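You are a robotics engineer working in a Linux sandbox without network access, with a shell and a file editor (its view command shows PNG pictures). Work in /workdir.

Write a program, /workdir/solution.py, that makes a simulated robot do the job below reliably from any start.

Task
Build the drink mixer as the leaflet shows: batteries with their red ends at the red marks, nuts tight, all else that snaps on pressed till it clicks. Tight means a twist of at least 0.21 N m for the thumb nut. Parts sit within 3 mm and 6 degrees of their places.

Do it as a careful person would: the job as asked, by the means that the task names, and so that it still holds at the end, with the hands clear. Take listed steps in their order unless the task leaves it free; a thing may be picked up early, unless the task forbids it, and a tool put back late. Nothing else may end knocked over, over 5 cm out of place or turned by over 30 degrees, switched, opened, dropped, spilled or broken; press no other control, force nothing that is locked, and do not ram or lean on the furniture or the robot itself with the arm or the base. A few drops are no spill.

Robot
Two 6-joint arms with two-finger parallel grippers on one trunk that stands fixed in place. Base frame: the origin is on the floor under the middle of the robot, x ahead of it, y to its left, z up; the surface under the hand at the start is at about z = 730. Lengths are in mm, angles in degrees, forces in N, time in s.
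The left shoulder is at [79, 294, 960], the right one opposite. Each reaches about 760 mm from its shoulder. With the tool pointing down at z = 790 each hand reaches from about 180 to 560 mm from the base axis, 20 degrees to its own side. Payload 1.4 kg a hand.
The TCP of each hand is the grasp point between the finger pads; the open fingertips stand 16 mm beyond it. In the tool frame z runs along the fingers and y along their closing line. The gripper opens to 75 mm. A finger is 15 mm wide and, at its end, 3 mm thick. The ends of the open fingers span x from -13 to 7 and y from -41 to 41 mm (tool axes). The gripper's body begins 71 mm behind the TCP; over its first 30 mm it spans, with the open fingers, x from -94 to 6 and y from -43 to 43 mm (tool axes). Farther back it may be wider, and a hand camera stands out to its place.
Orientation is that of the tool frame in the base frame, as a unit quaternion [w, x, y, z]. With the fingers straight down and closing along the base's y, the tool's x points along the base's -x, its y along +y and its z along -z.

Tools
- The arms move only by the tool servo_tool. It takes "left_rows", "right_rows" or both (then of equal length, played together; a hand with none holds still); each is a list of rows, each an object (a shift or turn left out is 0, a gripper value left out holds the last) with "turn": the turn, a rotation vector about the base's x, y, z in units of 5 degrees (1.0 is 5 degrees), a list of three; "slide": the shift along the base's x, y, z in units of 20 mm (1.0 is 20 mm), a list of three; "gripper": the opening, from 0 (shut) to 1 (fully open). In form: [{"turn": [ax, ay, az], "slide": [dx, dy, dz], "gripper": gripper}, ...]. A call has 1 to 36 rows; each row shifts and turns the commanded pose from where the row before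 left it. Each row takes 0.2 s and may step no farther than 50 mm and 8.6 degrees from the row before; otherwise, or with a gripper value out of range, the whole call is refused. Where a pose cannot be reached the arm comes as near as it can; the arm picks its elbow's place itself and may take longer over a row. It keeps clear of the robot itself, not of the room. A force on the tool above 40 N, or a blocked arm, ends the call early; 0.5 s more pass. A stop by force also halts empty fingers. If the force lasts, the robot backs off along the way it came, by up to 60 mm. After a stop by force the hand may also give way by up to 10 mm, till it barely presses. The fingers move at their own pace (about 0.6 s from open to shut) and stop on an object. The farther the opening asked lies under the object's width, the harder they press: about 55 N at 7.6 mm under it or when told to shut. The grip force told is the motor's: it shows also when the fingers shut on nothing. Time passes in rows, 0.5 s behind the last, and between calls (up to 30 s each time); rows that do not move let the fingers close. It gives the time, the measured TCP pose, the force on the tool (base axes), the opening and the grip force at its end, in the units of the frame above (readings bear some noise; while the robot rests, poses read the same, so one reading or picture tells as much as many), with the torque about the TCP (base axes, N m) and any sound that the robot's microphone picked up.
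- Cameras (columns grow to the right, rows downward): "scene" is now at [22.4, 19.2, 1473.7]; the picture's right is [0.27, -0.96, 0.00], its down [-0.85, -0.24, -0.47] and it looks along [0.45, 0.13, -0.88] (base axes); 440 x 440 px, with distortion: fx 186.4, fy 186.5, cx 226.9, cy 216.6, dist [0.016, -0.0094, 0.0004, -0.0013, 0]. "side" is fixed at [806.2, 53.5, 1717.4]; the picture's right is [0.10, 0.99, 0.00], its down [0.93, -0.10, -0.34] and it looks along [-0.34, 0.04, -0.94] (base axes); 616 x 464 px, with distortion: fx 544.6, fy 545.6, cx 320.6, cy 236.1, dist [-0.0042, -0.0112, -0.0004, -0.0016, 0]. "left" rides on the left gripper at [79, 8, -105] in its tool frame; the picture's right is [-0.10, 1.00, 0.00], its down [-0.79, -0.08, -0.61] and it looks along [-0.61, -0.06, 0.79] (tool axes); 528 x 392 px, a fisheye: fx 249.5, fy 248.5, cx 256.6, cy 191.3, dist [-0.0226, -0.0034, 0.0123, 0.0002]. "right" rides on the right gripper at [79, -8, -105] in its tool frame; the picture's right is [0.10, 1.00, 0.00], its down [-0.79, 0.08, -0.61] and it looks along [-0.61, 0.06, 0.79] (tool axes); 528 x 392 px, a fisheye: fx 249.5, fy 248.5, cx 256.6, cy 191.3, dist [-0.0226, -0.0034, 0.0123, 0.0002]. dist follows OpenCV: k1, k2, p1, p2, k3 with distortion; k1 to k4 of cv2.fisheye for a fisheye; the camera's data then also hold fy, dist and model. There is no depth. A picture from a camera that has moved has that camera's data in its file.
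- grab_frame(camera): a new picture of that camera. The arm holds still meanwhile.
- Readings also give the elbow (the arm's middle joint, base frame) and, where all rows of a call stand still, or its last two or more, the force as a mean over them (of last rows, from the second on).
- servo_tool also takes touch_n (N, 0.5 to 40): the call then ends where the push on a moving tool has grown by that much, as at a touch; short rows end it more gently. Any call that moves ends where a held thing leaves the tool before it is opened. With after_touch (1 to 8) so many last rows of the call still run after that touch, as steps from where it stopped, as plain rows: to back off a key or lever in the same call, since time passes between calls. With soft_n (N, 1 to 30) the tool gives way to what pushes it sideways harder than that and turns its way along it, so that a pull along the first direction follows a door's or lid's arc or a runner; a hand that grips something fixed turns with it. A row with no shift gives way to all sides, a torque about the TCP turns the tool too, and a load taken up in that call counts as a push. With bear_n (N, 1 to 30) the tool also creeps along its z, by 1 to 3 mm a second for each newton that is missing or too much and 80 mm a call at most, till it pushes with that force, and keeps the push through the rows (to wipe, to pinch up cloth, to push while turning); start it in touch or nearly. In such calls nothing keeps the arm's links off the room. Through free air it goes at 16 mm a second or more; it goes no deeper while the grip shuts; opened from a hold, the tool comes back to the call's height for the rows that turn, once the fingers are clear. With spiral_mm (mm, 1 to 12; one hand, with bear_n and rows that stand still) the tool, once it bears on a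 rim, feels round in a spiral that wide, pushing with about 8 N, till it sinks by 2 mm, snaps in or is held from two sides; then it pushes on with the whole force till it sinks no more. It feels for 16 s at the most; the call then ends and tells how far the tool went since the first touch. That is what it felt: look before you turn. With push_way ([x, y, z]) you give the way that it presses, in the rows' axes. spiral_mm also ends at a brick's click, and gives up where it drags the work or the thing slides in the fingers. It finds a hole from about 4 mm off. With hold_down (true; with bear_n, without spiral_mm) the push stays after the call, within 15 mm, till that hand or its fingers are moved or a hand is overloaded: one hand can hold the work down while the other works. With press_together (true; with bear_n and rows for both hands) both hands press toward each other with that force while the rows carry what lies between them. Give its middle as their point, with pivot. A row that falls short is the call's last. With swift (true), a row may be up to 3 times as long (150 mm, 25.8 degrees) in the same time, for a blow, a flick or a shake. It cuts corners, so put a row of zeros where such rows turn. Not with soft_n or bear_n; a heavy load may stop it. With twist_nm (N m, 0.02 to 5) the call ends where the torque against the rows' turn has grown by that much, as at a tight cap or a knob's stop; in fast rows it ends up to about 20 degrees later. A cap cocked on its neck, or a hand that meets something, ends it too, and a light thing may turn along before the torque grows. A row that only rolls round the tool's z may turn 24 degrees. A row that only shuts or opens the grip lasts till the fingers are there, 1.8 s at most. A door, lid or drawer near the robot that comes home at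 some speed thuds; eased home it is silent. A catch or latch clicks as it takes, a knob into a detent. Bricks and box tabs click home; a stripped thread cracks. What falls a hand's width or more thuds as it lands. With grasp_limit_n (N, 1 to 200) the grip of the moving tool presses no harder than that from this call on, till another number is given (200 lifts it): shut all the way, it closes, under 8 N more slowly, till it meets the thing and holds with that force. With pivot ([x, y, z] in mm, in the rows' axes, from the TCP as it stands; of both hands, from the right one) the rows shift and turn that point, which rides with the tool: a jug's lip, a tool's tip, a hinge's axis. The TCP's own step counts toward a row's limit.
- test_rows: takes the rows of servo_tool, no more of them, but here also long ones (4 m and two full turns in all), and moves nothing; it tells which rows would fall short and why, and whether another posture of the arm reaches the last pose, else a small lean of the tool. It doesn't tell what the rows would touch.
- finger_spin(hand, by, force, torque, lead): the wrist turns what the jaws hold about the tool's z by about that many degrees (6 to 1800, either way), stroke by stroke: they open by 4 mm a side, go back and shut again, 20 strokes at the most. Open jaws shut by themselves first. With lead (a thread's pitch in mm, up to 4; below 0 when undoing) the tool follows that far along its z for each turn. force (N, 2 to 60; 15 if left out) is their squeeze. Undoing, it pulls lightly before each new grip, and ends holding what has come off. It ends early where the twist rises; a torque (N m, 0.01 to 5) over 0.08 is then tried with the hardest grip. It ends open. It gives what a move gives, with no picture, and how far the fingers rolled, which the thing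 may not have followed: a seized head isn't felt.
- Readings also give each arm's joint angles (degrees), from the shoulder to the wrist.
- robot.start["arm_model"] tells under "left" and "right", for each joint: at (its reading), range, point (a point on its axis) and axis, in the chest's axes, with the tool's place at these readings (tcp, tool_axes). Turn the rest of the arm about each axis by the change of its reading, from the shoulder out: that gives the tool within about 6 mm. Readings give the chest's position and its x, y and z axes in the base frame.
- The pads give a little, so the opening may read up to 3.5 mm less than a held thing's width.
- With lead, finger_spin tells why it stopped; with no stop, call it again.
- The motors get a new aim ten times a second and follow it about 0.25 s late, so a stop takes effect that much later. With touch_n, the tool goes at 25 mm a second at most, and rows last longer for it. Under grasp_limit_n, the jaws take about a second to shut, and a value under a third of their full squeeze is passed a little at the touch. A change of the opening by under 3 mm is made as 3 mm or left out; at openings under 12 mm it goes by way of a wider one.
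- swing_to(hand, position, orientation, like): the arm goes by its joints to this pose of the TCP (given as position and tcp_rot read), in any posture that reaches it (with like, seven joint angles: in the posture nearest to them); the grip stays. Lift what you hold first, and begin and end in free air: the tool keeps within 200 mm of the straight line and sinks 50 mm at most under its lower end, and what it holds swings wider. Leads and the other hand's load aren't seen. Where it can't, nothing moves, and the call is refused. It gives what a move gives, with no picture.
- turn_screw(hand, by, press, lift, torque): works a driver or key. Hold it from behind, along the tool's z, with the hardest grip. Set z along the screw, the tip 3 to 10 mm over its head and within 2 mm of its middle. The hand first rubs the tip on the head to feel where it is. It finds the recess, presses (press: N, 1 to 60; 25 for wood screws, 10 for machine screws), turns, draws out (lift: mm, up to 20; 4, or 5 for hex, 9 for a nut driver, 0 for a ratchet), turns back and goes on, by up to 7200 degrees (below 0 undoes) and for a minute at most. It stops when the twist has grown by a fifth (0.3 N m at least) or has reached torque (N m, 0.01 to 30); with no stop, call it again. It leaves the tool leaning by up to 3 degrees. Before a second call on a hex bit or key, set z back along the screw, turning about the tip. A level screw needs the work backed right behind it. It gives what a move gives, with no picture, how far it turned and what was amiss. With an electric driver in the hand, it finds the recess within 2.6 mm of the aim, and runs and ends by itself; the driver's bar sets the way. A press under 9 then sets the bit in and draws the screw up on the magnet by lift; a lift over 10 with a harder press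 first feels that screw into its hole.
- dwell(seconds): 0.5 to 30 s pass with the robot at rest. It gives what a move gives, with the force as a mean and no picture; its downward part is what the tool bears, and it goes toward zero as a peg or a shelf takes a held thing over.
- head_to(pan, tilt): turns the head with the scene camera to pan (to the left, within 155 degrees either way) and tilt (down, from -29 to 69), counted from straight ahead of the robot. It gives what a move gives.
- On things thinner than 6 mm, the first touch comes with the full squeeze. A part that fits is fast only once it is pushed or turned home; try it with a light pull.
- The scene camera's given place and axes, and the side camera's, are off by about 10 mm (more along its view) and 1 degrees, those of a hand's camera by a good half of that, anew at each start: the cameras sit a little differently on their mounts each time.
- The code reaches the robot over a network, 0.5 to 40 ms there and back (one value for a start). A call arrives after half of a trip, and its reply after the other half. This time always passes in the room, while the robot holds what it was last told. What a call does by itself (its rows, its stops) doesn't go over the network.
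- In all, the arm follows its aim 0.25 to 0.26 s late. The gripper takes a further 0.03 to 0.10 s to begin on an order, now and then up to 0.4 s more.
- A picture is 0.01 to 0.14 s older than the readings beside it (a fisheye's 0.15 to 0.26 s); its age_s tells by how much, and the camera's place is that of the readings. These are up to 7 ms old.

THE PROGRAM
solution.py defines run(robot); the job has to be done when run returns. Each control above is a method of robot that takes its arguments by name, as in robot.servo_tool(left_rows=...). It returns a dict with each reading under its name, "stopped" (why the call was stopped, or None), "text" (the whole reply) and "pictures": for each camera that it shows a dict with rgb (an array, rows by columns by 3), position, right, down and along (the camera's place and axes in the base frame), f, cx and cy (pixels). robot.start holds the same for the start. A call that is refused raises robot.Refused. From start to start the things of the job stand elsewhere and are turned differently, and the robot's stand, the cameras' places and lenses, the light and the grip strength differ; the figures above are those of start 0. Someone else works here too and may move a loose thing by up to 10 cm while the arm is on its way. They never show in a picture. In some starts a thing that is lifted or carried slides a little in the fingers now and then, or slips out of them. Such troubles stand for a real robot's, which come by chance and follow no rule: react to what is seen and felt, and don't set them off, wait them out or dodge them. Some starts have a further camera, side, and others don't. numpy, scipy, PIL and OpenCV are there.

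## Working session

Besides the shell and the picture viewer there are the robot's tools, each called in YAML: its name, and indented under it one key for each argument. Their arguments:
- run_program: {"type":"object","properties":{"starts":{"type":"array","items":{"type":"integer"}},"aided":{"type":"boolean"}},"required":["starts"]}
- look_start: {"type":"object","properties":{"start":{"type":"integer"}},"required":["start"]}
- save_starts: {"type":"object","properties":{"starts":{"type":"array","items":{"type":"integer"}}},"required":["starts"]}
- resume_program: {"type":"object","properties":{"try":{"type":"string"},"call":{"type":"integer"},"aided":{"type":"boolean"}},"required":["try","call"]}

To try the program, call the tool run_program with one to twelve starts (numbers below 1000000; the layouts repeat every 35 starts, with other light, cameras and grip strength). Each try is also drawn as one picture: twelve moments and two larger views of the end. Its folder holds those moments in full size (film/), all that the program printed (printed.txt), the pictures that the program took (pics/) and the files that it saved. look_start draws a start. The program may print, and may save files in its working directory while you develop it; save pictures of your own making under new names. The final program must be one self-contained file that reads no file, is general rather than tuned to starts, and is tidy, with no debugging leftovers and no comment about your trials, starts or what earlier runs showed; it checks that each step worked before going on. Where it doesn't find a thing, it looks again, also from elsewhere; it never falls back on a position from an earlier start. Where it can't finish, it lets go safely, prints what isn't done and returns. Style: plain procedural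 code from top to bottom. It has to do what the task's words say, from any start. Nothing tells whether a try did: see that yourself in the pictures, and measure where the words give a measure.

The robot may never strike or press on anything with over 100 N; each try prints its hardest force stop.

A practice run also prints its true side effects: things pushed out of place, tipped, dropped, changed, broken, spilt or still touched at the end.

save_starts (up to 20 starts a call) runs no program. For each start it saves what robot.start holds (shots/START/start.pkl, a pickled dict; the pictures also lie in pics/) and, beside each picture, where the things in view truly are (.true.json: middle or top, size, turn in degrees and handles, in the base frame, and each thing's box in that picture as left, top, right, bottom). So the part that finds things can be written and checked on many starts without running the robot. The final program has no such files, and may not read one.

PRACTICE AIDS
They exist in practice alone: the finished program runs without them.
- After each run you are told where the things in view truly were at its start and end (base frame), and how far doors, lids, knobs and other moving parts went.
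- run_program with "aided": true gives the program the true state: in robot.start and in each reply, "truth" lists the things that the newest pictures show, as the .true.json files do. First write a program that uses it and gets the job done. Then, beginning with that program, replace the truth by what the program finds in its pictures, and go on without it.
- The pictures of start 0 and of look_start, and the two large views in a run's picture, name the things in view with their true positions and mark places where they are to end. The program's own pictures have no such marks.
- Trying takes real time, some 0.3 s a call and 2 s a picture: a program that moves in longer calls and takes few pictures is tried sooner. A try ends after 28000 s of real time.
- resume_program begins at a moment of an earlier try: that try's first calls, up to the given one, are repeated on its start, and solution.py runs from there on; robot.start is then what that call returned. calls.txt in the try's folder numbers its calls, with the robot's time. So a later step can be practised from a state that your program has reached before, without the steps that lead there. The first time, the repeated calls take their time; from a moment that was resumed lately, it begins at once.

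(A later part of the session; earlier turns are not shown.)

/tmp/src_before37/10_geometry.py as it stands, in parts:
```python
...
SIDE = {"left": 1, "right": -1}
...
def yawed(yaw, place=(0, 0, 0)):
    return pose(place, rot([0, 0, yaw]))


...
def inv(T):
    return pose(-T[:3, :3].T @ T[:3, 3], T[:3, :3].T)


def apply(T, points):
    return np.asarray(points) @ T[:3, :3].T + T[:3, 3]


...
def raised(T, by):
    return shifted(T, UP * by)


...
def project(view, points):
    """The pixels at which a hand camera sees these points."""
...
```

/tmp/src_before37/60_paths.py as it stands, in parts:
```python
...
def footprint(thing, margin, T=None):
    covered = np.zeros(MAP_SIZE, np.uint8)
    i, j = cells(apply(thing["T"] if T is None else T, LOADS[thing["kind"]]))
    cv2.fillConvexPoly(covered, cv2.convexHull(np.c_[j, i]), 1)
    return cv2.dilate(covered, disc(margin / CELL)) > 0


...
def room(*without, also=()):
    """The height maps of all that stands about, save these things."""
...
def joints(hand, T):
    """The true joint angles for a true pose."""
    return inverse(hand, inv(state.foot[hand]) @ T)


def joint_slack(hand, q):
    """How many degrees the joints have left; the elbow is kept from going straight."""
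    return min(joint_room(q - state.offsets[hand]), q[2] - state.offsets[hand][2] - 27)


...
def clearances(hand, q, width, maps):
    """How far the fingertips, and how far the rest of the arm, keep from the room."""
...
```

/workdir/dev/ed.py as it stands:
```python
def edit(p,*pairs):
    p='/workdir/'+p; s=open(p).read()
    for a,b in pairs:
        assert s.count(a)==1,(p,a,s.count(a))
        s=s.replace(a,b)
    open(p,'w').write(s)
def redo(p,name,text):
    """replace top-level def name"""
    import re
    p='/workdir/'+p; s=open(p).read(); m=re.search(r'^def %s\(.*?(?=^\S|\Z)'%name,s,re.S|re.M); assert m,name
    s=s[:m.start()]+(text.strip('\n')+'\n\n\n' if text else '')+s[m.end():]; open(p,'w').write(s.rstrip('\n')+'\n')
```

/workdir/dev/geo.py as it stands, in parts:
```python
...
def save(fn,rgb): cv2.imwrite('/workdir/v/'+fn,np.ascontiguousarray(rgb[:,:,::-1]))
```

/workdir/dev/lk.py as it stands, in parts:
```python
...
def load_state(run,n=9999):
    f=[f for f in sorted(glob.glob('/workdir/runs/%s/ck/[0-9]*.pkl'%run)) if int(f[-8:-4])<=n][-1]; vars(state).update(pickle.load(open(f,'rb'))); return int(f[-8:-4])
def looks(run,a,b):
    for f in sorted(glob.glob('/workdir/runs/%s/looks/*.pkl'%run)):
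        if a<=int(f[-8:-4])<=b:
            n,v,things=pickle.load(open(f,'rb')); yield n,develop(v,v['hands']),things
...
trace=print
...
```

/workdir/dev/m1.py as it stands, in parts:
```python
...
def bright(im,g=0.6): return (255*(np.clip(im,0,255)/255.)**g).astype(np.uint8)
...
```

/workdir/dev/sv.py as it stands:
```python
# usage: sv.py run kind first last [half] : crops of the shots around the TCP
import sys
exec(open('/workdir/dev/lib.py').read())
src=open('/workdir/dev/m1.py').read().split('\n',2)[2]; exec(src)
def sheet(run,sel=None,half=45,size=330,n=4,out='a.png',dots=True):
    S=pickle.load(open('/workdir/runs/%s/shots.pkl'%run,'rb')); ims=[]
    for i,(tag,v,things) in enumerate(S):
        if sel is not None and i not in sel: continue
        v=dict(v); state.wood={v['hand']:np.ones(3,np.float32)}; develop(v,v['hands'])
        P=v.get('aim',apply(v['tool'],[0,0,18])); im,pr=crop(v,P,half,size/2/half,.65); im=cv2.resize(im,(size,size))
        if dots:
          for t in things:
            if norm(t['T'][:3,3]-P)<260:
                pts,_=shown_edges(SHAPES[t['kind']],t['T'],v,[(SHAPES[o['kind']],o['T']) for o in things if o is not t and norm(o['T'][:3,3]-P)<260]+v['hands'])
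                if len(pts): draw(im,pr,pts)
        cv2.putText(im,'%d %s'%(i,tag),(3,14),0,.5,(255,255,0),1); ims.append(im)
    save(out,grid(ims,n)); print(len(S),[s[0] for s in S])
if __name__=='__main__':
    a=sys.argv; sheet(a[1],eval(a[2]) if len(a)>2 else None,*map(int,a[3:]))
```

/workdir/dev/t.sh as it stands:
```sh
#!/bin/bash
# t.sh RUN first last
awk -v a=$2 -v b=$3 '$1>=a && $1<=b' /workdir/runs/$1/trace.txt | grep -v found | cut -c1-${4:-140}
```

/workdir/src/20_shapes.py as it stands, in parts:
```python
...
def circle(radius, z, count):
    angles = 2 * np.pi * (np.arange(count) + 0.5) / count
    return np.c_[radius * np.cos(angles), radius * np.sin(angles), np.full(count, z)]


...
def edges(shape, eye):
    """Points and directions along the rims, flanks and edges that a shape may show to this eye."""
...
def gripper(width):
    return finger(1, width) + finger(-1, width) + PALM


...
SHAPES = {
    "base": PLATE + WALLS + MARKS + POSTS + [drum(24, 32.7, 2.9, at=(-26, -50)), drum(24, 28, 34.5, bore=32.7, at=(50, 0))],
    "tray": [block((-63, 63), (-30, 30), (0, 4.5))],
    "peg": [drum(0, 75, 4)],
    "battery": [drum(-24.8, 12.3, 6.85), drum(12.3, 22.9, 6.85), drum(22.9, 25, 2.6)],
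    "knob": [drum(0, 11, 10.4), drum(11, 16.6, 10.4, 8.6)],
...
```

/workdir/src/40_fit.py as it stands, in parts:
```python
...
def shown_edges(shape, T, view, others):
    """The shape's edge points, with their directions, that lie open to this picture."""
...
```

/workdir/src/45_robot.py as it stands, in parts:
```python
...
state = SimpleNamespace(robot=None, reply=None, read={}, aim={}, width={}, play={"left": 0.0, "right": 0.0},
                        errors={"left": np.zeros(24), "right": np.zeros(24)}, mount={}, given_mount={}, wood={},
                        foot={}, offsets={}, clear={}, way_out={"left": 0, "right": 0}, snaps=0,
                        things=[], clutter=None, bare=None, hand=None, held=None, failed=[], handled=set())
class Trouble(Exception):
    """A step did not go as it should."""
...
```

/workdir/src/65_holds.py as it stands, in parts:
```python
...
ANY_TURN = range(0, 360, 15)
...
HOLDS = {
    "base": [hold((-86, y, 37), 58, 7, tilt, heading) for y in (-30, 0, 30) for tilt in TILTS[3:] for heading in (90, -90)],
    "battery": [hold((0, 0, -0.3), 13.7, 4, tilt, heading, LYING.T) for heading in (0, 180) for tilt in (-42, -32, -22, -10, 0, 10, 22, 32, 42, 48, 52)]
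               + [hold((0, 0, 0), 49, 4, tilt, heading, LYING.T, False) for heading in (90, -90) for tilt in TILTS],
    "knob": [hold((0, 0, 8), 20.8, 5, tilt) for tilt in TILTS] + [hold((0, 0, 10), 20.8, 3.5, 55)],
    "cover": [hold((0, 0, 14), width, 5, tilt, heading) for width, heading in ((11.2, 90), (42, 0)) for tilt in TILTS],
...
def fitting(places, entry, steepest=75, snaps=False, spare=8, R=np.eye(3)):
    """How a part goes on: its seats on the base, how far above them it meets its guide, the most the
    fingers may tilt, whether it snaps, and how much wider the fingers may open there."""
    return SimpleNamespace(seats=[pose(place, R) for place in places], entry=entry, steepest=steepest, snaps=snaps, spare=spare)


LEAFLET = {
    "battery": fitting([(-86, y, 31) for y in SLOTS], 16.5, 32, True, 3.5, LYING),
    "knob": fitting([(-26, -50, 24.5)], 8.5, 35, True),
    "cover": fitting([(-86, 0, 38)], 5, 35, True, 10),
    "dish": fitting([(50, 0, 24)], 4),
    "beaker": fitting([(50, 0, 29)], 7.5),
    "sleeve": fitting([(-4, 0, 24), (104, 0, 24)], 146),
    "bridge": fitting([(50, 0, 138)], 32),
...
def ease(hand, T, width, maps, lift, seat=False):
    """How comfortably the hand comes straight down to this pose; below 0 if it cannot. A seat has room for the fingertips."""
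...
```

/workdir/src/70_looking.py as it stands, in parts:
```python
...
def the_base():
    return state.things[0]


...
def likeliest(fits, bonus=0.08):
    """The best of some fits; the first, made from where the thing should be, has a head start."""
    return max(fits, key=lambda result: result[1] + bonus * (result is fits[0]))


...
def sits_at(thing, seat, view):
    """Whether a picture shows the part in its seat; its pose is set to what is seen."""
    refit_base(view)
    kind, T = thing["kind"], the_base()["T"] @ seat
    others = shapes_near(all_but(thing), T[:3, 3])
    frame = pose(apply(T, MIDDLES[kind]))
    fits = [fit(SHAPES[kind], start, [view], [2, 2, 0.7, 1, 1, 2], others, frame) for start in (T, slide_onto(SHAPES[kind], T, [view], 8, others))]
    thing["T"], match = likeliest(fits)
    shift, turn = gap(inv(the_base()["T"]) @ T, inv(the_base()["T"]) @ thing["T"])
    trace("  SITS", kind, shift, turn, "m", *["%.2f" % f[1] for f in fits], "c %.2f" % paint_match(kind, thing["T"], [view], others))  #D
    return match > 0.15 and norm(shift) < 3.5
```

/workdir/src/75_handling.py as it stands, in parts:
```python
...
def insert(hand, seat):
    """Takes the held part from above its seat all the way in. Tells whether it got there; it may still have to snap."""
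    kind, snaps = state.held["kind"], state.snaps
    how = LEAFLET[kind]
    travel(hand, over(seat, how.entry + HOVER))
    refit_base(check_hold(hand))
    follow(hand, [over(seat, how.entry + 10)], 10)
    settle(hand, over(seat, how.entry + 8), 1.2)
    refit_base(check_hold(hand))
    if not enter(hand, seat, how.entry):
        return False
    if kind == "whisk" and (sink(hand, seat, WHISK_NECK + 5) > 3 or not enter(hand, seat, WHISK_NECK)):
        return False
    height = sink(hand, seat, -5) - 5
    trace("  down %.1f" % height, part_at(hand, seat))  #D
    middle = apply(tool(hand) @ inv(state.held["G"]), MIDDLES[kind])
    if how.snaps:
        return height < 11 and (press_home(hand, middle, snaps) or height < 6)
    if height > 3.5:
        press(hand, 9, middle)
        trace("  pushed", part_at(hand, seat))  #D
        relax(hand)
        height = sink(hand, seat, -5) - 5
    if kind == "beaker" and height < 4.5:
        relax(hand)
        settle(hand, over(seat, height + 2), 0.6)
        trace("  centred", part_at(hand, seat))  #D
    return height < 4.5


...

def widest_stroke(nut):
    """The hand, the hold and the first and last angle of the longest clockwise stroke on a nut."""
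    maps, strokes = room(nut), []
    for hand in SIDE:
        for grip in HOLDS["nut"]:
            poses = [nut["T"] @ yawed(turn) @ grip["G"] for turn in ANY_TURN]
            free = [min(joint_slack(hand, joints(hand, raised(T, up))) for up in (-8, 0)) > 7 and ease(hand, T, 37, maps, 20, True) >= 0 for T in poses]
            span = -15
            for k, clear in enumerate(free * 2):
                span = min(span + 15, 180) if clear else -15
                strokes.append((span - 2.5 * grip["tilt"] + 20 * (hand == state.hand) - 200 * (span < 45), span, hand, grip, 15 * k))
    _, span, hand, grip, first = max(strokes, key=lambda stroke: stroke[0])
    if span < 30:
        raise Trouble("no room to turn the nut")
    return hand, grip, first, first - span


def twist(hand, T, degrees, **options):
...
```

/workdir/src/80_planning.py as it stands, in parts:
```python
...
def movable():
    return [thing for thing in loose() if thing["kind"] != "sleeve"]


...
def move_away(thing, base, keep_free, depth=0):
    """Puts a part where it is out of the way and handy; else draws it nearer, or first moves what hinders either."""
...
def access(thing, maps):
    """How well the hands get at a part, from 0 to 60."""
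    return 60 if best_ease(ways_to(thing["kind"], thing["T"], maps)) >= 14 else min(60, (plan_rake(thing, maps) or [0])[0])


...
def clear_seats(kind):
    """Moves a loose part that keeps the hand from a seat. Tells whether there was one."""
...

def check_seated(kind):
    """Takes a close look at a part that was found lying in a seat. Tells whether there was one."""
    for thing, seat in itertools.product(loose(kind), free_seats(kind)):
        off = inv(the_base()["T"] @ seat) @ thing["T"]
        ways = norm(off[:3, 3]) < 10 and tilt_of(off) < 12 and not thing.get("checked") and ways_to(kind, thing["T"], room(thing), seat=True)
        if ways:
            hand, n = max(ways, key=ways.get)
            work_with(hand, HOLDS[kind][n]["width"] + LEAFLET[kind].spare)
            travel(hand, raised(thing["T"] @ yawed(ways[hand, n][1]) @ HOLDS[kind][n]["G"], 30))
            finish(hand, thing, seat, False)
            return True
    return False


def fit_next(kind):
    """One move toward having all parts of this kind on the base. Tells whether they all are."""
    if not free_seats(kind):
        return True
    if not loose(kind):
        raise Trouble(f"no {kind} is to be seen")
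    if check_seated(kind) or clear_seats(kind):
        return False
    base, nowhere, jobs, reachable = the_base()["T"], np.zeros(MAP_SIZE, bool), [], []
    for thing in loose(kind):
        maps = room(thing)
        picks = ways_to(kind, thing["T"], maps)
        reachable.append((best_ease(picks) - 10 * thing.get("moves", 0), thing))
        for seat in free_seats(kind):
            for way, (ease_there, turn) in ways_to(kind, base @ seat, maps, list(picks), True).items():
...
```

View /workdir/v/a.png

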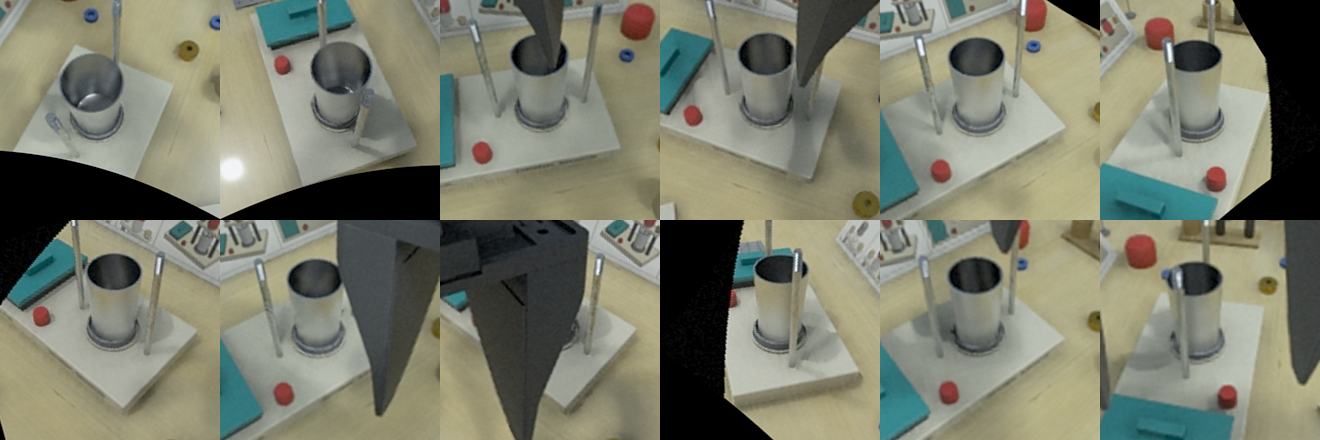

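```bash
cd /workdir && t() { echo "== $1"; dev/t.sh 039_start$1 $2 $3 150; }; t 216 925 955; awk '$1>=943 && $1<=953' runs/039_start216/servo.txt | cut -c1-170; t 229 684 797; t 237 735 856
```

```text
== 216
928   base [-0.9 -0.3  0.7] [0. 0. 0.] m 0.48
928   SITS cover [-0.4 -0.4  0.4] [ 0.1 -0.5 -0. ] m 0.49 0.49 c 0.97
928 CK 801s cpu 93s
928 JOB dish [267.8  -8.1] [50.  0.] ('left', 5) tilt 35 15 30 merit 36
932   fit dish [ 0.1 -0.7  0.7] [0. 0. 0.] m 0.31 c 0.62 v 1
937   fit dish [-0.2  0.9  1.1] [-0.  0.  0.] m 0.24 c 0.57 v 2
940   fit dish [-0.1  0.3  0.4] [-0.  0.  0.] m 0.27 c 0.41 v 3
941   shut dish [ 1.  -0.2 -0.6] [-0.2  0.1  0. ] w 1.9
942   in hand [ 1.9 -0.5  0.2] [ 0.1  0.  -0.8] m 0.25
944   in hand [ 0.1 -0.3  0. ] [-0.2 -0.2 -0.1] m 0.31 0.07 0.22 0.14
948   in hand [-0.1 -0.2 -0.4] [-0.4  0.8 -0.1] m 0.28 0.27 0.15 0.18
948   base [-0.5  0.2 -0.6] [ 0.1  0.2 -0.3] m 0.42
953   held back [ -6.2   8.7 -14.9] [3.4 2.1 0.3] [-1.1, 3.6, 4.4]
953 TROUBLE the hand is held back @ fit_next mount <genexpr> insert settle
943 l 6 [ 0.4  0.1 42.5] [-0. -0. -0.] -> [247.2 -11.1 793.9] [ 56.2  18.1   0.  136.6  -9.3  79.7 -16.3] [-0.9  1.4 -0.4] 1.9 1177.2
945 l 2 [-3.3  5.3 -6.4] [1.  0.5 0.1] -> [245.3  -8.8 791.9] [ 56.4  18.1   0.  137.   -9.4  80.  -16.3] [-1.  -0.1  0.5] 1.9 1178.2
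946 l 2 [-1.9  2.3 -2. ] [0.4 0.  0.1] -> [244.2  -6.2 789.7] [ 56.5  18.2   0.  137.6  -9.8  80.4 -16.3] [-0.9  0.3  0.6] 1.9 1179.1
947 l 36 [ 142.2 -179.8   19.1] [-1.7 -0.6 13.3] -> [ 386.  -188.9  813.7] [55.9 55.7  0.  65.7 21.8 87.  -5.6] [0.  2.1 2.4] 1.7 1197.7
949 l 3 [  1.    4.1 -17.3] [-0.4 -0.9  0.2] -> [ 389.7 -191.7  811.2] [55.8 54.9  0.  69.1 16.3 87.2 -5.6] [-1.8  2.1  5.3] 1.7 1199.1
950 l 3 [ -2.8   7.1 -16.6] [ 1.8  0.8 -0. ] -> [ 391.  -191.7  809.8] [55.7 54.9  0.  69.8 15.3 87.3 -6. ] [-7.4 11.6  5.9] 1.7 1200.3
951 l 3 [ -4.1   7.2 -15.2] [2.  1.2 0.2] -> [ 391.1 -191.3  808.9] [55.7 55.   0.  69.7 15.4 87.3 -6.1] [-7.6  9.3  9.5] 1.7 1201.4
952 l 4 [  8.4 -13.9  29.5] [-3.8 -2.5 -0.4] -> [ 392.2 -192.5  810.4] [55.7 54.7  0.  70.4 14.3 87.2 -6.1] [-3.8  4.1  5.9] 1.7 1202.7
953 l 2 [ 1.1 -1.2  1.5] [-0.7 -0.4  0.1] -> [ 393.4 -193.2  810. ] [55.7 54.4  0.  71.4 12.5 87.3 -6.1] [-1.1  3.6  4.4] 1.7 1203.7
== 229
684   shut sleeve [-0.2  0.4 -0.6] [-0.1  0.1  0.1] w 16.9
685   in hand [ 0.4 -0.2  0.1] [-0.2  0.1 -0. ] m 0.47
687   in hand [ 0.4 -0.1  0.2] [-0.1 -0.3 -0. ] m 0.58 0.42 0.38 0.39
690   in hand [-0.   0.1 -0. ] [ 0.1 -0.   0. ] m 0.66 0.45 0.41 0.41
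702   fit sleeve [-0.6 -0.3 -0.2] [-0.1 -0.1 -0. ] m 0.65 c 0.84 v 1
702 CK 667s cpu 77s
702 JOB sleeve [ 333.7 -173.6] [104.   0.] ('left', 19) tilt 35 315 330 merit 43
708   fit sleeve [ 1.8 -3.6  0.8] [-0.1  0.5 -0.2] m 0.61 c 0.88 v 1
714   fit sleeve [-1.4  1.2  1.4] [-0.1  0.4 -0.2] m 0.52 c 0.75 v 2
722   fit sleeve [-1.   1.3  2. ] [-0.2 -0.   0.5] m 0.57 c 0.73 v 3
724   shut sleeve [-0.1  0.4  0.1] [-0.5 -0.  -0.2] w 16.9
725   in hand [ 1.4 -0.2  0.2] [-0.1 -0.5  0. ] m 0.60
727   in hand [-1.1  0.2  1.1] [ 0.1  0.7 -0. ] m 0.61 0.52 0.32 0.32
730   in hand [-0.1  0.2  0. ] [ 0.1  0.1 -0. ] m 0.66 0.56 0.38 0.38
730   base [-0.8  0.9  0.3] [-0.2  0.4 -0.3] m 0.64
733   in hand [-0.  0. -0.] [ 0.  0. -0.] m 0.67 0.56 0.39 0.37
733   base [0.1 0.2 0.1] [0.1 0.  0.1] m 0.62
743   touch (0, 0) -11.9 [ -2.3   1.6 134.1] [0.3 0.  0. ] F[ 4.7 -2.6  1.4]
755   down 5.5 [0.  0.3 5.5] [ 0.  -0.2 -0.2] F[-5.6  0.8  5.2]
756   pushed [-1.9  1.9  4.3] [ 0.4  0.1 -0.3] F[-1.4 -0.5 10. ]
766   in hand [0.1 0.3 0. ] [ 0.1 -0.  -0. ] m 0.66 0.57 0.41 0.38
766   base [-0.2  0.3  0.1] [-0.1  0.2 -0.1] m 0.64
770   in hand [-0.1 -0.   0. ] [ 0.   0.1 -0. ] m 0.64 0.53 0.37 0.38
770   base [ 0.1 -0.5  0. ] [-0.  -0.1 -0. ] m 0.65
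779   touch (0, 0) -9.2 [ -2.1   2.3 136.7] [ 0.  -0.   0.1] F[-0.3 -1.   0.7]
789   down 6.0 [-0.6  0.5  6. ] [-0.1  0.  -0.2] F[-2.3 -2.1  3.5]
790   pushed [-2.3  2.2  4.6] [-0.1  0.3 -0.3] F[ 1.9 -1.5  9.7]
796 TROUBLE the sleeve does not go in @ fit_next mount
== 237
735   base [ 0.  -0.   0.1] [-0. -0.  0.] m 0.51
735   SITS beaker [-1.   0.4  1.4] [-0.   0.1  0. ] m 0.56 0.56 c 0.56
735 CK 791s cpu 136s
735 JOB sleeve [713.9 -59.9] [104.   0.] ('right', 10) tilt 63 0 105 merit 36
742   fit sleeve [-1.6  0.3  0. ] [0. 0. 0.] m 0.49 c 0.42 v 1
746   fit sleeve [-2.8  0.4 -0.1] [ 0.   0.1 -0. ] m 0.63 c 0.73 v 2
756   fit sleeve [ 2.5  0.1 -0.2] [-0.1  0.  -0.1] m 0.71 c 0.60 v 3
759   shut sleeve [ 0.2 -0.3  0.1] [-0.2 -0.1  0.2] w 16.6
760   in hand [-1.2 -0.1 -0.1] [-0.   0.5 -0. ] m 0.60
762   in hand [ 2.8  0.3 -1.3] [ 0.2 -2.1  0. ] m 0.65 0.57 0.48 0.46
766   in hand [ 2.2  0.1 -1.1] [ 0.2 -1.6  0. ] m 0.64 0.54 0.58 0.52
766   base [-2.8 -0.7  0.1] [ 0.1 -0.2  0.1] m 0.62
769   in hand [ 0.6 -0.  -0.2] [ 0.  -0.4  0. ] m 0.66 0.59 0.50 0.47
769   base [-0.1 -0.3  0.2] [ 0.   0.1 -0.3] m 0.60
781   touch (0, 0) -4.4 [ -0.4   3.8 141.8] [ 1.2 -0.1  0.3] F[1.6 1.1 0.6]
795   touch (-2.3, 0) -1.0 [  1.5   0.7 145.2] [ 1.1 -0.1 -0.2] F[2.1 0.4 0.9]
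808   touch (2.3, 0) -7.8 [ -0.9   4.2 138.3] [ 0.6  0.1 -0.1] F[3.2 2.  1.6]
813   down 131.0 [ -0.6   3.9 131.1] [ 0.2 -0.1  0.2] F[0.8 1.  0.4]
814   pushed [  0.4   1.2 113.8] [-1.3 -0.2 -0.2] F[2.4 1.2 3.8]
823   in hand [ 4.1 -0.9  0.3] [-0.4 -3.  -0. ] m 0.57 0.49 0.36 0.40
823   base [-4.7 -5.   0.6] [ 0.3 -0.   0. ] m 0.31
826   in hand [-1.7 -0.1  0. ] [-0.1  1.2  0. ] m 0.55 0.54 0.46 0.42
826   base [-7.  -3.8  0.3] [-0.5 -0.1  1.2] m 0.39
838   touch (0, 0) -7.1 [  0.8   0.4 138.9] [ 0.1  0.1 -0.1] F[1.  0.9 0.3]
850   down 71.4 [ 0.2  0.9 71.5] [0.1 0.  0.2] F[ 0.3 -0.2 -0.1]
851   pushed [ 0.8 -5.6 55.4] [-1.3 -0.2  0. ] F[5.1 4.4 2.9]
855 TROUBLE the sleeve does not go in @ fit_next mount
```

```bash
cd /workdir && t() { echo "== $1"; dev/t.sh 039_start$1 $2 $3 150; }; t 229 1600 1642; t 238 954 962; t 238 1530 1607; awk '$1>=1592 && $1<=1607' runs/039_start238/servo.txt | cut -c1-170
```

```text
== 229
1600   touch (0, 0) -2.1 [-0.4 -2.8  7.3] [-0.7 -0.   0. ] F[-4.6  1.3  6.2]
1614   touch (-2.3, 0) -8.2 [-0.1 -0.3  1.1] [-0.3 -0.   0.1] F[-0.4 -0.3 -0.3]
1614   down 1.3 [-0.1 -0.3  1.1] [-0.3 -0.   0.1] F[-0.4 -0.3 -0.3]
1618   base [-0.1 -0.4  0.6] [-0.1  0.2  0.3] m 0.63
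1618   SITS whisk [-0.1 -6.5  0.1] [ 0.2 -0.  -0. ] m 0.27 0.37 c -0.20
1618 CK 1695s cpu 134s
1618 JOB whisk [504.1 138.5] [50.  0.] ('left', 7) tilt 28 270 285 merit 39
1630   shut whisk [ 0.4 -0.  -0.1] [ 0.2  0.2 -0.1] w 28.1
1631   in hand [ 0.2 -0.1 -0.1] [ 0.  -0.3  0. ] m 0.38
1633   in hand [ 0.5  1.3 -1.1] [ 0.5 -0.3 -0.1] m 0.34 0.33 0.32 0.30
1640   in hand [-0.3  0.3  0.2] [ 0.2  0.1 -0. ] m 0.25 0.29 0.29 0.25
1640   base [ 9.8  0.2 -1.3] [-0.4 -1.   2.1] m 0.19
1640 TROUBLE the base is not where it was @ fit_next mount <genexpr> insert refit_base
== 238
954   fit bridge [-1.4  2.9  0.4] [-0.   0.1  0.1] m 0.61 c 0.33 v 1
954 CK 834s cpu 104s
954 MOVE sleeve [ 355.8 -244.2] to [ 335. -280.] ('right', 27) tilt 81 ease 37
960   fit sleeve [ 1.7 -8.9 -0. ] [ 0.  -0.   1.8] m 0.20 c 0.13 v 1
960 TROUBLE the sleeve is not where it was @ fit_next relocate pick grasp refit
== 238
1530   touch (6, 0) -0.6 [-2.2 -4.3  3.4] [ 0.7  0.1 -0. ] F[-0.1  1.9  5.2]
1540   touch (0, 0) -0.4 [-0.4  1.2  3.7] [ 0.4  0.2 -0. ] F[-0.1  2.4  4.1]
1551   touch (-2.3, 0) -0.6 [1.6 1.6 3.4] [-0.1  0.2 -0.1] F[0.1 2.6 2.8]
1565   touch (2.3, 0) -0.5 [-0.5 -0.5  3.5] [ 0.6 -0.1  0.1] F[0.4 0.1 3.1]
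1582   touch (-1.2, 2) -4.3 [ 3.4  0.9 -0.2] [0.5 0.1 0.3] F[-1.4 -0.2  2.4]
1582   down -0.3 [ 3.4  0.9 -0.2] [0.5 0.1 0.3] F[-1.4 -0.2  2.4]
1586   base [-0.  -0.7 -0.6] [-0.   0.1 -0.1] m 0.53
1586   SITS nut [ 0.2 -1.   0.1] [-0.1  0.1 -0. ] m 0.56 0.55 c 0.97
1586 CK 1500s cpu 150s
1586 TIGHTEN right 20 210 60
1591   base [6.5 4.8 4.2] [ 0.2 -0.6 -0.3] m 0.35
1599   stroke 0 149 [-10.5  20.7  -1.8] 166.0 [-0.14, -0.04, -0.03]
1600    ! right hand out of reach, approached as far as the arm can: row 1 (row 1: joint 4 at its end (1 is at the shoulder); short by 15.0 mm and 2.0
1606   held back [12.5 14.6 -1.1] [ 2.6 -2.5  1.1] [2.1, 0.8, 1.2]
1606 TROUBLE the hand is held back @ fit_nuts tighten settle
1592 r 4 [ -2.5  -2.4 -19.2] [-1.3  2.  -0.5] -> [423.1  28.7 916.8] [ 39.9  54.8   0.   37.6  84.2  69.1 -79.3] [-3.  -2.1 -1.6] 38.1 2071.9
1593 r 3 [8.7 7.  7. ] [ 2.1 -2.4 -0.3] -> [430.9  35.1 926.8] [ 39.9  55.1   0.   34.9  83.8  69.1 -79. ] [-1. -1. -1.] 38.1 2073.0
1594 r 2 [ 1.2  0.9 -3.2] [ 0.1 -0.3  0.1] -> [431.   35.4 925. ] [ 39.9  55.1   0.   35.3  83.5  69.1 -79. ] [1.6 1.3 1.9] 38.1 2073.9
1595 r 2 [ 0.6  0.7 -1.2] [ 0.2 -0.2  0.2] -> [430.8  35.2 922.2] [ 39.9  54.4   0.   37.2  82.1  69.  -78.9] [ 0.3 -0.2 -0.2] 38.1 2074.8
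1596 r 2 [0.6 0.7 0.9] [ 0.2 -0.3  0.2] -> [429.8  36.  922.2] [ 40.   54.1   0.   37.8  81.8  69.  -79.1] [-4.7 -4.  -3.9] 38.1 2075.8
1597 r 2 [0 0 0] [0 0 0] -> [426.8  32.8 922. ] [ 39.9  54.5   0.   37.2  83.2  68.7 -79. ] [-4.5 -2.6 -0.2] 26.6 2076.9
1598 r 1 [ 0.  0. -3.] [0. 0. 0.] -> [426.9  32.7 922.1] [ 39.9  54.1   0.   37.9  82.7  68.7 -79. ] [2.2 2.2 1.9] 26.6 2077.6
1599 r 30 [-0.6  9.9  0.3] [   3.6    7.2 -149.8] -> [442.7  49.3 921.7] [ 44.2  60.8   0.   25.3  84.5 109.6  72.2] [-6.8 -8.4 -1.7] 25.6 2084.7
1600 r 2 [13.5  3.4  2.2] [-0.8 -1.3  1. ] -> [443.2  49.2 921.9] [ 44.2  61.    0.   25.   84.3 109.5  70.7] [-10.4 -11.8  -2.5] 25.6 2085.4
1601 r 2 [0 0 0] [0 0 0] -> [444.4  54.  922.7] [ 44.3  61.4   0.   24.   84.2 109.2  72.2] [-6.2 -6.5 -1.9] 37.4 2086.6
1602 r 25 [-14.3 -16.7   0. ] [ -4.2  -5.2 148.7] -> [419.1  19.6 921.9] [ 40.5  44.5   0.   55.3  72.3  72.3 -77. ] [-2.8 -3.1 -0.5] 36.5 2092.1
1603 r 8 [ 9.9 13.9 -0.7] [2.5 1.2 1.5] -> [420.   20.6 922.2] [ 39.8  49.1   0.   46.8  79.   70.4 -77.8] [-3.6 -5.2  0.4] 36.2 2094.2
1604 r 5 [10.3 14.1  0.2] [ 2.5 -1.4  1.2] -> [420.5  22.  922.2] [ 39.7  51.4   0.   42.7  81.9  69.6 -78. ] [-4.9 -6.9  1.9] 36.2 2095.8
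1605 r 4 [-18.8 -25.7   0.8] [-5.6  4.6 -2.1] -> [419.6  20.7 923.3] [ 39.6  51.8   0.   41.7  83.   69.6 -78. ] [3.8 1.8 2.3] 36.5 2097.1
1606 r 2 [-0.9 -1.3  1.1] [-0.3  0.3 -0. ] -> [419.4  20.5 923. ] [ 39.6  51.6   0.   42.2  82.7  69.6 -78.1] [2.1 0.8 1.2] 36.5 2098.0
1607 l 2 [-1.9 -0.4  0.3] [0.  0.4 0.2] -> [216.1 425.6 982.9] [-36.2  -3.3   0.  107.8  78.7  91.6  -6.1] [1.6 0.2 1. ] 28.8 2098.9
```

```bash
cd /workdir && cat > dev/ts.py <<'E'
import glob,re,numpy as np
R=[]
for f in sorted(glob.glob('/workdir/runs/03[5-9]*/trace.txt')+glob.glob('/workdir/runs/04*/trace.txt')):
    S={}
    for l in open(f.replace('trace','servo')):
        v=re.findall(r'\[([^\]]*)\]',l); S[int(l.split()[0])]=np.array(v[3].split(),float)
    cur=None
    for l in open(f):
        w=l.split()
        if len(w)<2: continue
        if w[1]=='TIGHTEN': cur=[f.split('/')[-2]+'@'+w[0],w[3],int(w[4])-int(w[5]),[],[],'']; R.append(cur)
        elif w[1]=='stroke':
            n=int(w[0]); cur[3]+= [S[k][3] for k in (n,n-1) if k in S]; cur[4].append(np.hypot(*np.array(re.findall(r'\[([^\]]*)\]',l)[0].split(),float)[:2]))
        elif w[1]=='TROUBLE' and 'tighten' in l: cur[5]='TROUBLE'
for r in sorted(R,key=lambda r:min(r[3] or [0])): print(r[0],'tilt',r[1],'span',r[2],'elbow %d..%d'%(min(r[3] or [0]),max(r[3] or [0])),'off max %.0f med %.0f n %d'%(max(r[4] or [0]),np.median(r[4] or [0]),len(r[4])),r[5])
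E
python3 dev/ts.py; python3 - <<'E'
import sys; sys.argv=['x']
exec(open('/workdir/dev/lk.py').read().split("if __name__")[0])
load_state('039_start216',948)
for n,v,things in looks('039_start216',948,948):
    state.things=things; d=[t for t in things if t['kind']=='dish'][0]; maps=room(d); B=the_base()['T']
    for up in (0,-5,-10,-20,-26):
        T=raised(v['tool'],up); print(up,clearances('left',joints('left',T),2,maps))
    T=v['tool']; print('post tops in tool frame',apply(inv(T)@B,[(-4,0,170),(104,0,170)]))
E
```

```text
038_start175@1696 tilt 10 span 150 elbow 0..0 off max 0 med 0 n 0 TROUBLE
039_start238@1586 tilt 20 span 150 elbow 25..37 off max 23 med 23 n 1 TROUBLE
039_start222@1336 tilt 28 span 135 elbow 36..50 off max 4 med 2 n 17 
035_start82@1479 tilt 28 span 135 elbow 37..56 off max 3 med 2 n 17 
038_start175@1968 tilt 42 span 150 elbow 37..87 off max 18 med 18 n 1 TROUBLE
035_start78@1271 tilt 42 span 150 elbow 38..73 off max 3 med 2 n 16 
035_start78@1059 tilt 20 span 150 elbow 40..57 off max 4 med 3 n 15 
039_start211@1530 tilt 28 span 135 elbow 40..49 off max 5 med 3 n 17 
038_start196@1254 tilt 52 span 135 elbow 40..81 off max 4 med 2 n 18 
035_start80@1234 tilt 20 span 150 elbow 42..57 off max 5 med 3 n 15 
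038_start188@1562 tilt 20 span 135 elbow 42..56 off max 7 med 4 n 17 
035_start81@1500 tilt 20 span 150 elbow 43..66 off max 8 med 4 n 15 
035_start81@1253 tilt 10 span 180 elbow 44..51 off max 4 med 3 n 13 
039_start229@1392 tilt 20 span 150 elbow 45..70 off max 5 med 3 n 15 
035_start80@1493 tilt 20 span 150 elbow 46..52 off max 7 med 5 n 16 
038_start175@2050 tilt 35 span 135 elbow 46..64 off max 5 med 4 n 17 
039_start229@1184 tilt 10 span 150 elbow 46..55 off max 5 med 3 n 15 
039_start237@1530 tilt 35 span 120 elbow 46..74 off max 2 med 1 n 19 
035_start88@1116 tilt 10 span 165 elbow 49..55 off max 4 med 1 n 14 
038_start179@1594 tilt 10 span 150 elbow 49..54 off max 4 med 2 n 16 
039_start211@1763 tilt 20 span 135 elbow 49..58 off max 3 med 1 n 17 
038_start196@988 tilt 28 span 150 elbow 49..75 off max 5 med 3 n 15 
039_start238@1661 tilt 20 span 150 elbow 49..71 off max 5 med 3 n 14 
038_start178@1268 tilt 10 span 180 elbow 50..53 off max 2 med 1 n 13 
038_start188@1351 tilt 10 span 180 elbow 51..57 off max 6 med 3 n 13 
037_start149@1328 tilt 10 span 180 elbow 52..56 off max 5 med 4 n 13 
039_start222@1154 tilt 10 span 180 elbow 54..60 off max 4 med 3 n 13 
035_start88@945 tilt 10 span 180 elbow 57..60 off max 5 med 3 n 13 
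038_start178@1075 tilt 10 span 180 elbow 57..61 off max 5 med 3 n 13 
035_start82@1286 tilt 10 span 180 elbow 58..62 off max 4 med 3 n 13 
038_start175@1757 tilt 10 span 180 elbow 60..67 off max 3 med 2 n 13 
039_start238@1359 tilt 0 span 180 elbow 63..78 off max 4 med 3 n 13 
037_start149@1102 tilt 10 span 180 elbow 63..67 off max 6 med 4 n 13 
038_start191@1353 tilt 0 span 180 elbow 67..85 off max 4 med 3 n 13 
039_start237@1341 tilt 10 span 180 elbow 67..72 off max 2 med 1 n 13 
038_start179@1400 tilt 10 span 180 elbow 67..72 off max 3 med 2 n 13 
039_start216@1762 tilt 0 span 180 elbow 80..90 off max 4 med 4 n 13 
038_start191@1168 tilt 0 span 180 elbow 81..90 off max 5 med 4 n 13 
039_start232@1030 tilt 0 span 180 elbow 86..98 off max 3 med 2 n 13 
039_start216@1546 tilt 0 span 180 elbow 94..101 off max 4 med 2 n 13 
039_start232@1228 tilt 0 span 180 elbow 114..125 off max 4 med 2 n 13 
0 (22, 7)
-5 (22, 7)
-10 (22, 4)
-20 (15, 4)
-26 (7, 4)
post tops in tool frame [[ -17.47   59.03 -100.87]
 [ -93.45    3.69  -47.68]]
```

```bash
cd /workdir && python3 - <<'E'
import sys; sys.argv=['x']
exec(open('/workdir/dev/lk.py').read().split("if __name__")[0])
load_state('039_start216',948)
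for n,v,things in looks('039_start216',948,948):
    im=cv2.resize(bright(v['rgb'],.6),None,fx=2.4,fy=2.4,interpolation=cv2.INTER_CUBIC)
    B=things[0]['T']; pts,_=shown_edges(SHAPES['base'],B,v,[])
    for p in project(v,pts): cv2.circle(im,tuple(int(x) for x in (p+.5)*2.4),1,(0,255,0),-1)
    for piece in gripper(2)[:9]:
        e=apply(v['tool'],edges([piece],np.zeros(3))[:,:3])
        for p in project(v,e): cv2.circle(im,tuple(int(x) for x in (p+.5)*2.4),1,(255,0,0),-1)
    save('a.png',im)
E
dev/t.sh 039_start216 1005 1080 | grep "JOB\|MOVE\|SITS"
```

```text
1023 MOVE whisk [ 282.6 -215.9] to [230. 105.] ('right', 4) tilt 0 ease 42
1054 JOB dish [267.3  -6.8] [50.  0.] ('left', 6) tilt 42 225 30 merit 34
```

View /workdir/v/a.png

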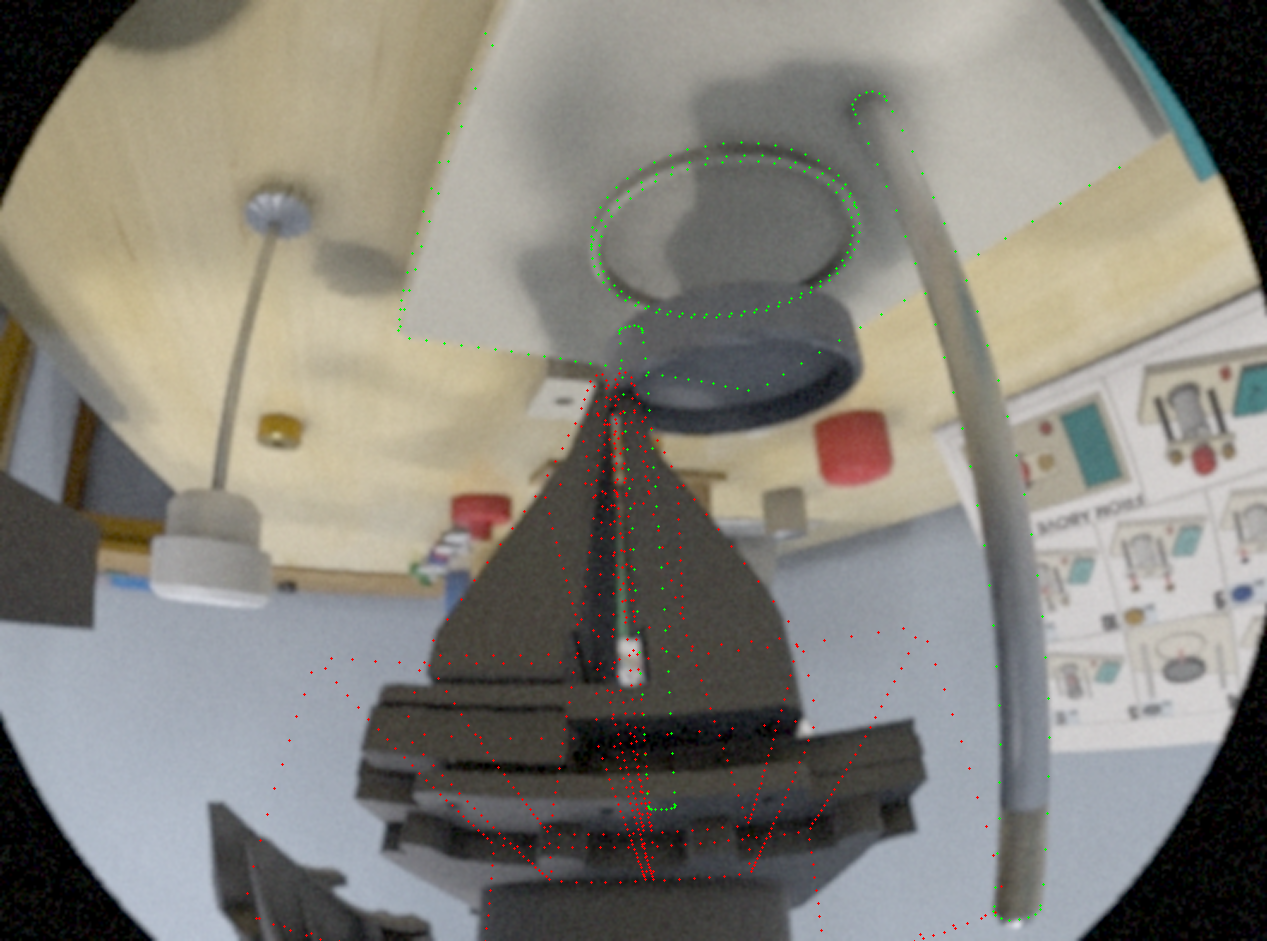

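```bash
cd /workdir && cat > /tmp/e4.py <<'E'
exec(open('/workdir/dev/ed.py').read())
edit('src/65_holds.py',('"sleeve": fitting([(-4, 0, 24), (104, 0, 24)], 146),','"sleeve": fitting([(-4, 0, 24), (104, 0, 24)], 146, 48),'))
edit('src/70_looking.py',('thing["T"], match = likeliest(fits)','thing["T"], match = likeliest(fits, 0.15)'))
edit('src/75_handling.py',('    return height < 4.5\n','    return height < 4.5 + how.entry / 45\n'))
redo('src/75_handling.py','widest_stroke','''
def widest_stroke(nut):
    """The hand, the hold and the first and last angle of the best clockwise stroke on a nut: long, upright and with a bent elbow."""
    maps, strokes = room(nut), []
    for hand, grip in itertools.product(SIDE, HOLDS["nut"]):
        poses = [nut["T"] @ yawed(turn) @ grip["G"] for turn in ANY_TURN]
        free = [min(joint_slack(hand, joints(hand, raised(T, up))) for up in (-8, 0)) > 7 and ease(hand, T, 37, maps, 20, True) >= 0 for T in poses]
        bends = [min(joints(hand, T)[2] - state.offsets[hand][2], 52) for T in poses]
        for first, steps in itertools.product(range(len(poses)), range(2, 13)):
            passed = range(first - steps, first + 1)
            if all(free[k] for k in passed):
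                score = 15 * steps - 2 * grip["tilt"] + 5 * min(bends[k] for k in passed) + 20 * (hand == state.hand)
                strokes.append((score, hand, grip, 15 * first, 15 * (first - steps)))
    if not strokes:
        raise Trouble("no room to turn the nut")
    return max(strokes, key=lambda stroke: stroke[0])[1:]
''')
edit('src/80_planning.py',
('''def check_seated(kind):''','''def fetch_shielded():
    """Moves a part that the mixer, once it has grown, would shield from the hands. Tells whether there was one."""
    base = the_base()["T"]
    grown = [{"kind": kind, "T": base @ seat} for kind in ("beaker", "sleeve", "bridge", "motor") for seat in LEAFLET[kind].seats]
    now, later = room(*movable()), room(*movable(), also=grown)
    for thing in movable():
        if thing["kind"] != "beaker" and not thing.get("moves") and access(thing, later) < access(thing, now) - 5:
            trace("SHIELDED", thing["kind"], access(thing, later), access(thing, now))  #D
            move_away(thing, base, footprint(the_base(), 30))
            return True
    return False


def check_seated(kind):'''),
('if check_seated(kind) or clear_seats(kind):','if check_seated(kind) or clear_seats(kind) or (kind == "beaker" and fetch_shielded()):'))
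E
python3 /tmp/e4.py && ./mk.sh "DEV.most=9" && cat dev/dry4.py dev/all.sh; ls /tmp/stock*.pkl | wc -l
```

```text
exec(open('/workdir/dev/sc.py').read().split("if __name__=='__main__':\n    for s")[0])
def checkpoint_now(): pass
L=[]
def trace(*a): L.append(a); VERB and print(*a)
VERB=os.environ.get('V')
def put(h,T): state.read[h]=as_read(h,T)
def go(h,goal):
    held=state.held if h==state.hand else None
    load=held and apply(inv(held['G']),LOADS[held['kind']])
    if route(h,goal,room(held),state.width[h],load) is None: trace('NOWAY',held and held['kind'])
    put(h,goal)
def use(h):
    o=OTHER[h]
    if norm(gap(tool(o),mirrored(o,*PARK))[0])>30: go(o,mirrored(o,*PARK))
    state.hand=h
def pick(h,t,n,turn):
    use(h); g=HOLDS[t['kind']][n]; t['T']=t['T']@yawed(turn); state.width[h]=min(75,g['width']+14)
    go(h,raised(t['T']@g['G'],PICK_LIFT.get(t['kind'],45))); t.update(G=g['G'],grip=g); state.held=t; state.width[h]=g['width']
    if t['kind']=='sleeve' and abs(t['T'][2,3]-TABLE-8)<4: state.things.append({'kind':'peg','T':pose([*t['T'][:2,3],TABLE])})
def set_down(h,T): go(h,raised(T@state.held['G'],35)); state.held['T']=T; state.held=None
def rake(h,t,T,pull): use(h); state.width[h]=0; go(h,raised(T,30)); t['T']=drawn(t,pull); put(h,raised(shifted(T,pull),30))
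def drag_base(h,n):
    b=the_base(); pick(h,b,n,0); state.held=None; b['T']=b['goal']; put(h,raised(b['T']@b['G'],45))
def mount(h,t,seat,turn):
    go(h,over(seat@yawed(turn),LEAFLET[t['kind']].entry+HOVER)); t.update(seat=seat,T=the_base()['T']@seat); state.held=None
def tighten(nut):
    h,g,a,b=widest_stroke(nut); use(h); state.width[h]=37; go(h,raised(nut['T']@yawed(a)@g['G'],20)); nut['tight']=True
    if a-b<120: trace('STROKE',a-b)
def dry(s):
    load_survey(s); L.clear(); t0=time.time()
    if os.path.exists('/tmp/stock%d.pkl'%s): state.things,state.clutter,state.bare=pickle.load(open('/tmp/stock%d.pkl'%s,'rb'))
    for st in [(place_base,)]+[(fit_nuts,) if k=='nut' else (fit_next,k) for k in LEAFLET]:
        try:
            for i in range(16):
                if st[0](*st[1:]): break
            else: L.append(('LOOP',st[1:]))
        except Trouble as e: L.append(('TROUBLE',str(e)))
    o=[]
    for a in L:
        if a[0]=='BASE': o.append('B%d>%s'%(a[1][0],a[-1] and '%d,%d,%d'%(*a[-1][0],a[-1][1])))
        elif a[0]=='MOVE': o.append('m:'+a[1][:4]+(a[-1][-3:] if int(a[-1][-2:])<20 else ''))
        elif a[0]=='RAKE': o.append('R:'+a[1][:4])
        elif a[0]=='JOB': int(a[-1][-2:])<27 and o.append('j:'+a[1][:4]+a[-1][-3:])
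        else: o.append(str(a))
    print(s,'%ds'%(time.time()-t0),*o,flush=True)
if __name__=='__main__':
    for s in map(int,sys.argv[1:]): dry(s)
#!/bin/bash
# all.sh script starts... : runs a dev script over starts on both cores
s=$1; shift; printf '%s\n' "$@" | xargs -P2 -n1 python3 /workdir/dev/$s.py 2>&1 | sort -n
35
```

```bash
cd /workdir && cp solution.py /tmp/sol_dry.py && head -5 dev/lib.py && (dev/all.sh dry4 $(seq 0 34) > /tmp/dry.txt 2>&1; cat /tmp/dry.txt | cut -c1-330)
```

```text
import os; os.environ['OMP_NUM_THREADS']='1'; os.environ['OPENBLAS_NUM_THREADS']='1'
import glob, pickle, time, json, sys
for _f in sorted(glob.glob('/workdir/src/*.py')): exec(compile(open(_f).read(),_f,'exec'))
np.set_printoptions(precision=2,suppress=True,linewidth=170)
def save(fn,rgb): cv2.imwrite('/workdir/v/'+fn,np.ascontiguousarray(np.clip(rgb,0,255).astype(np.uint8)[:,:,::-1]))
Still running in the background as job /tmp/bash_jobs.1000/cd15ac3531f3 (pid 7760).
```

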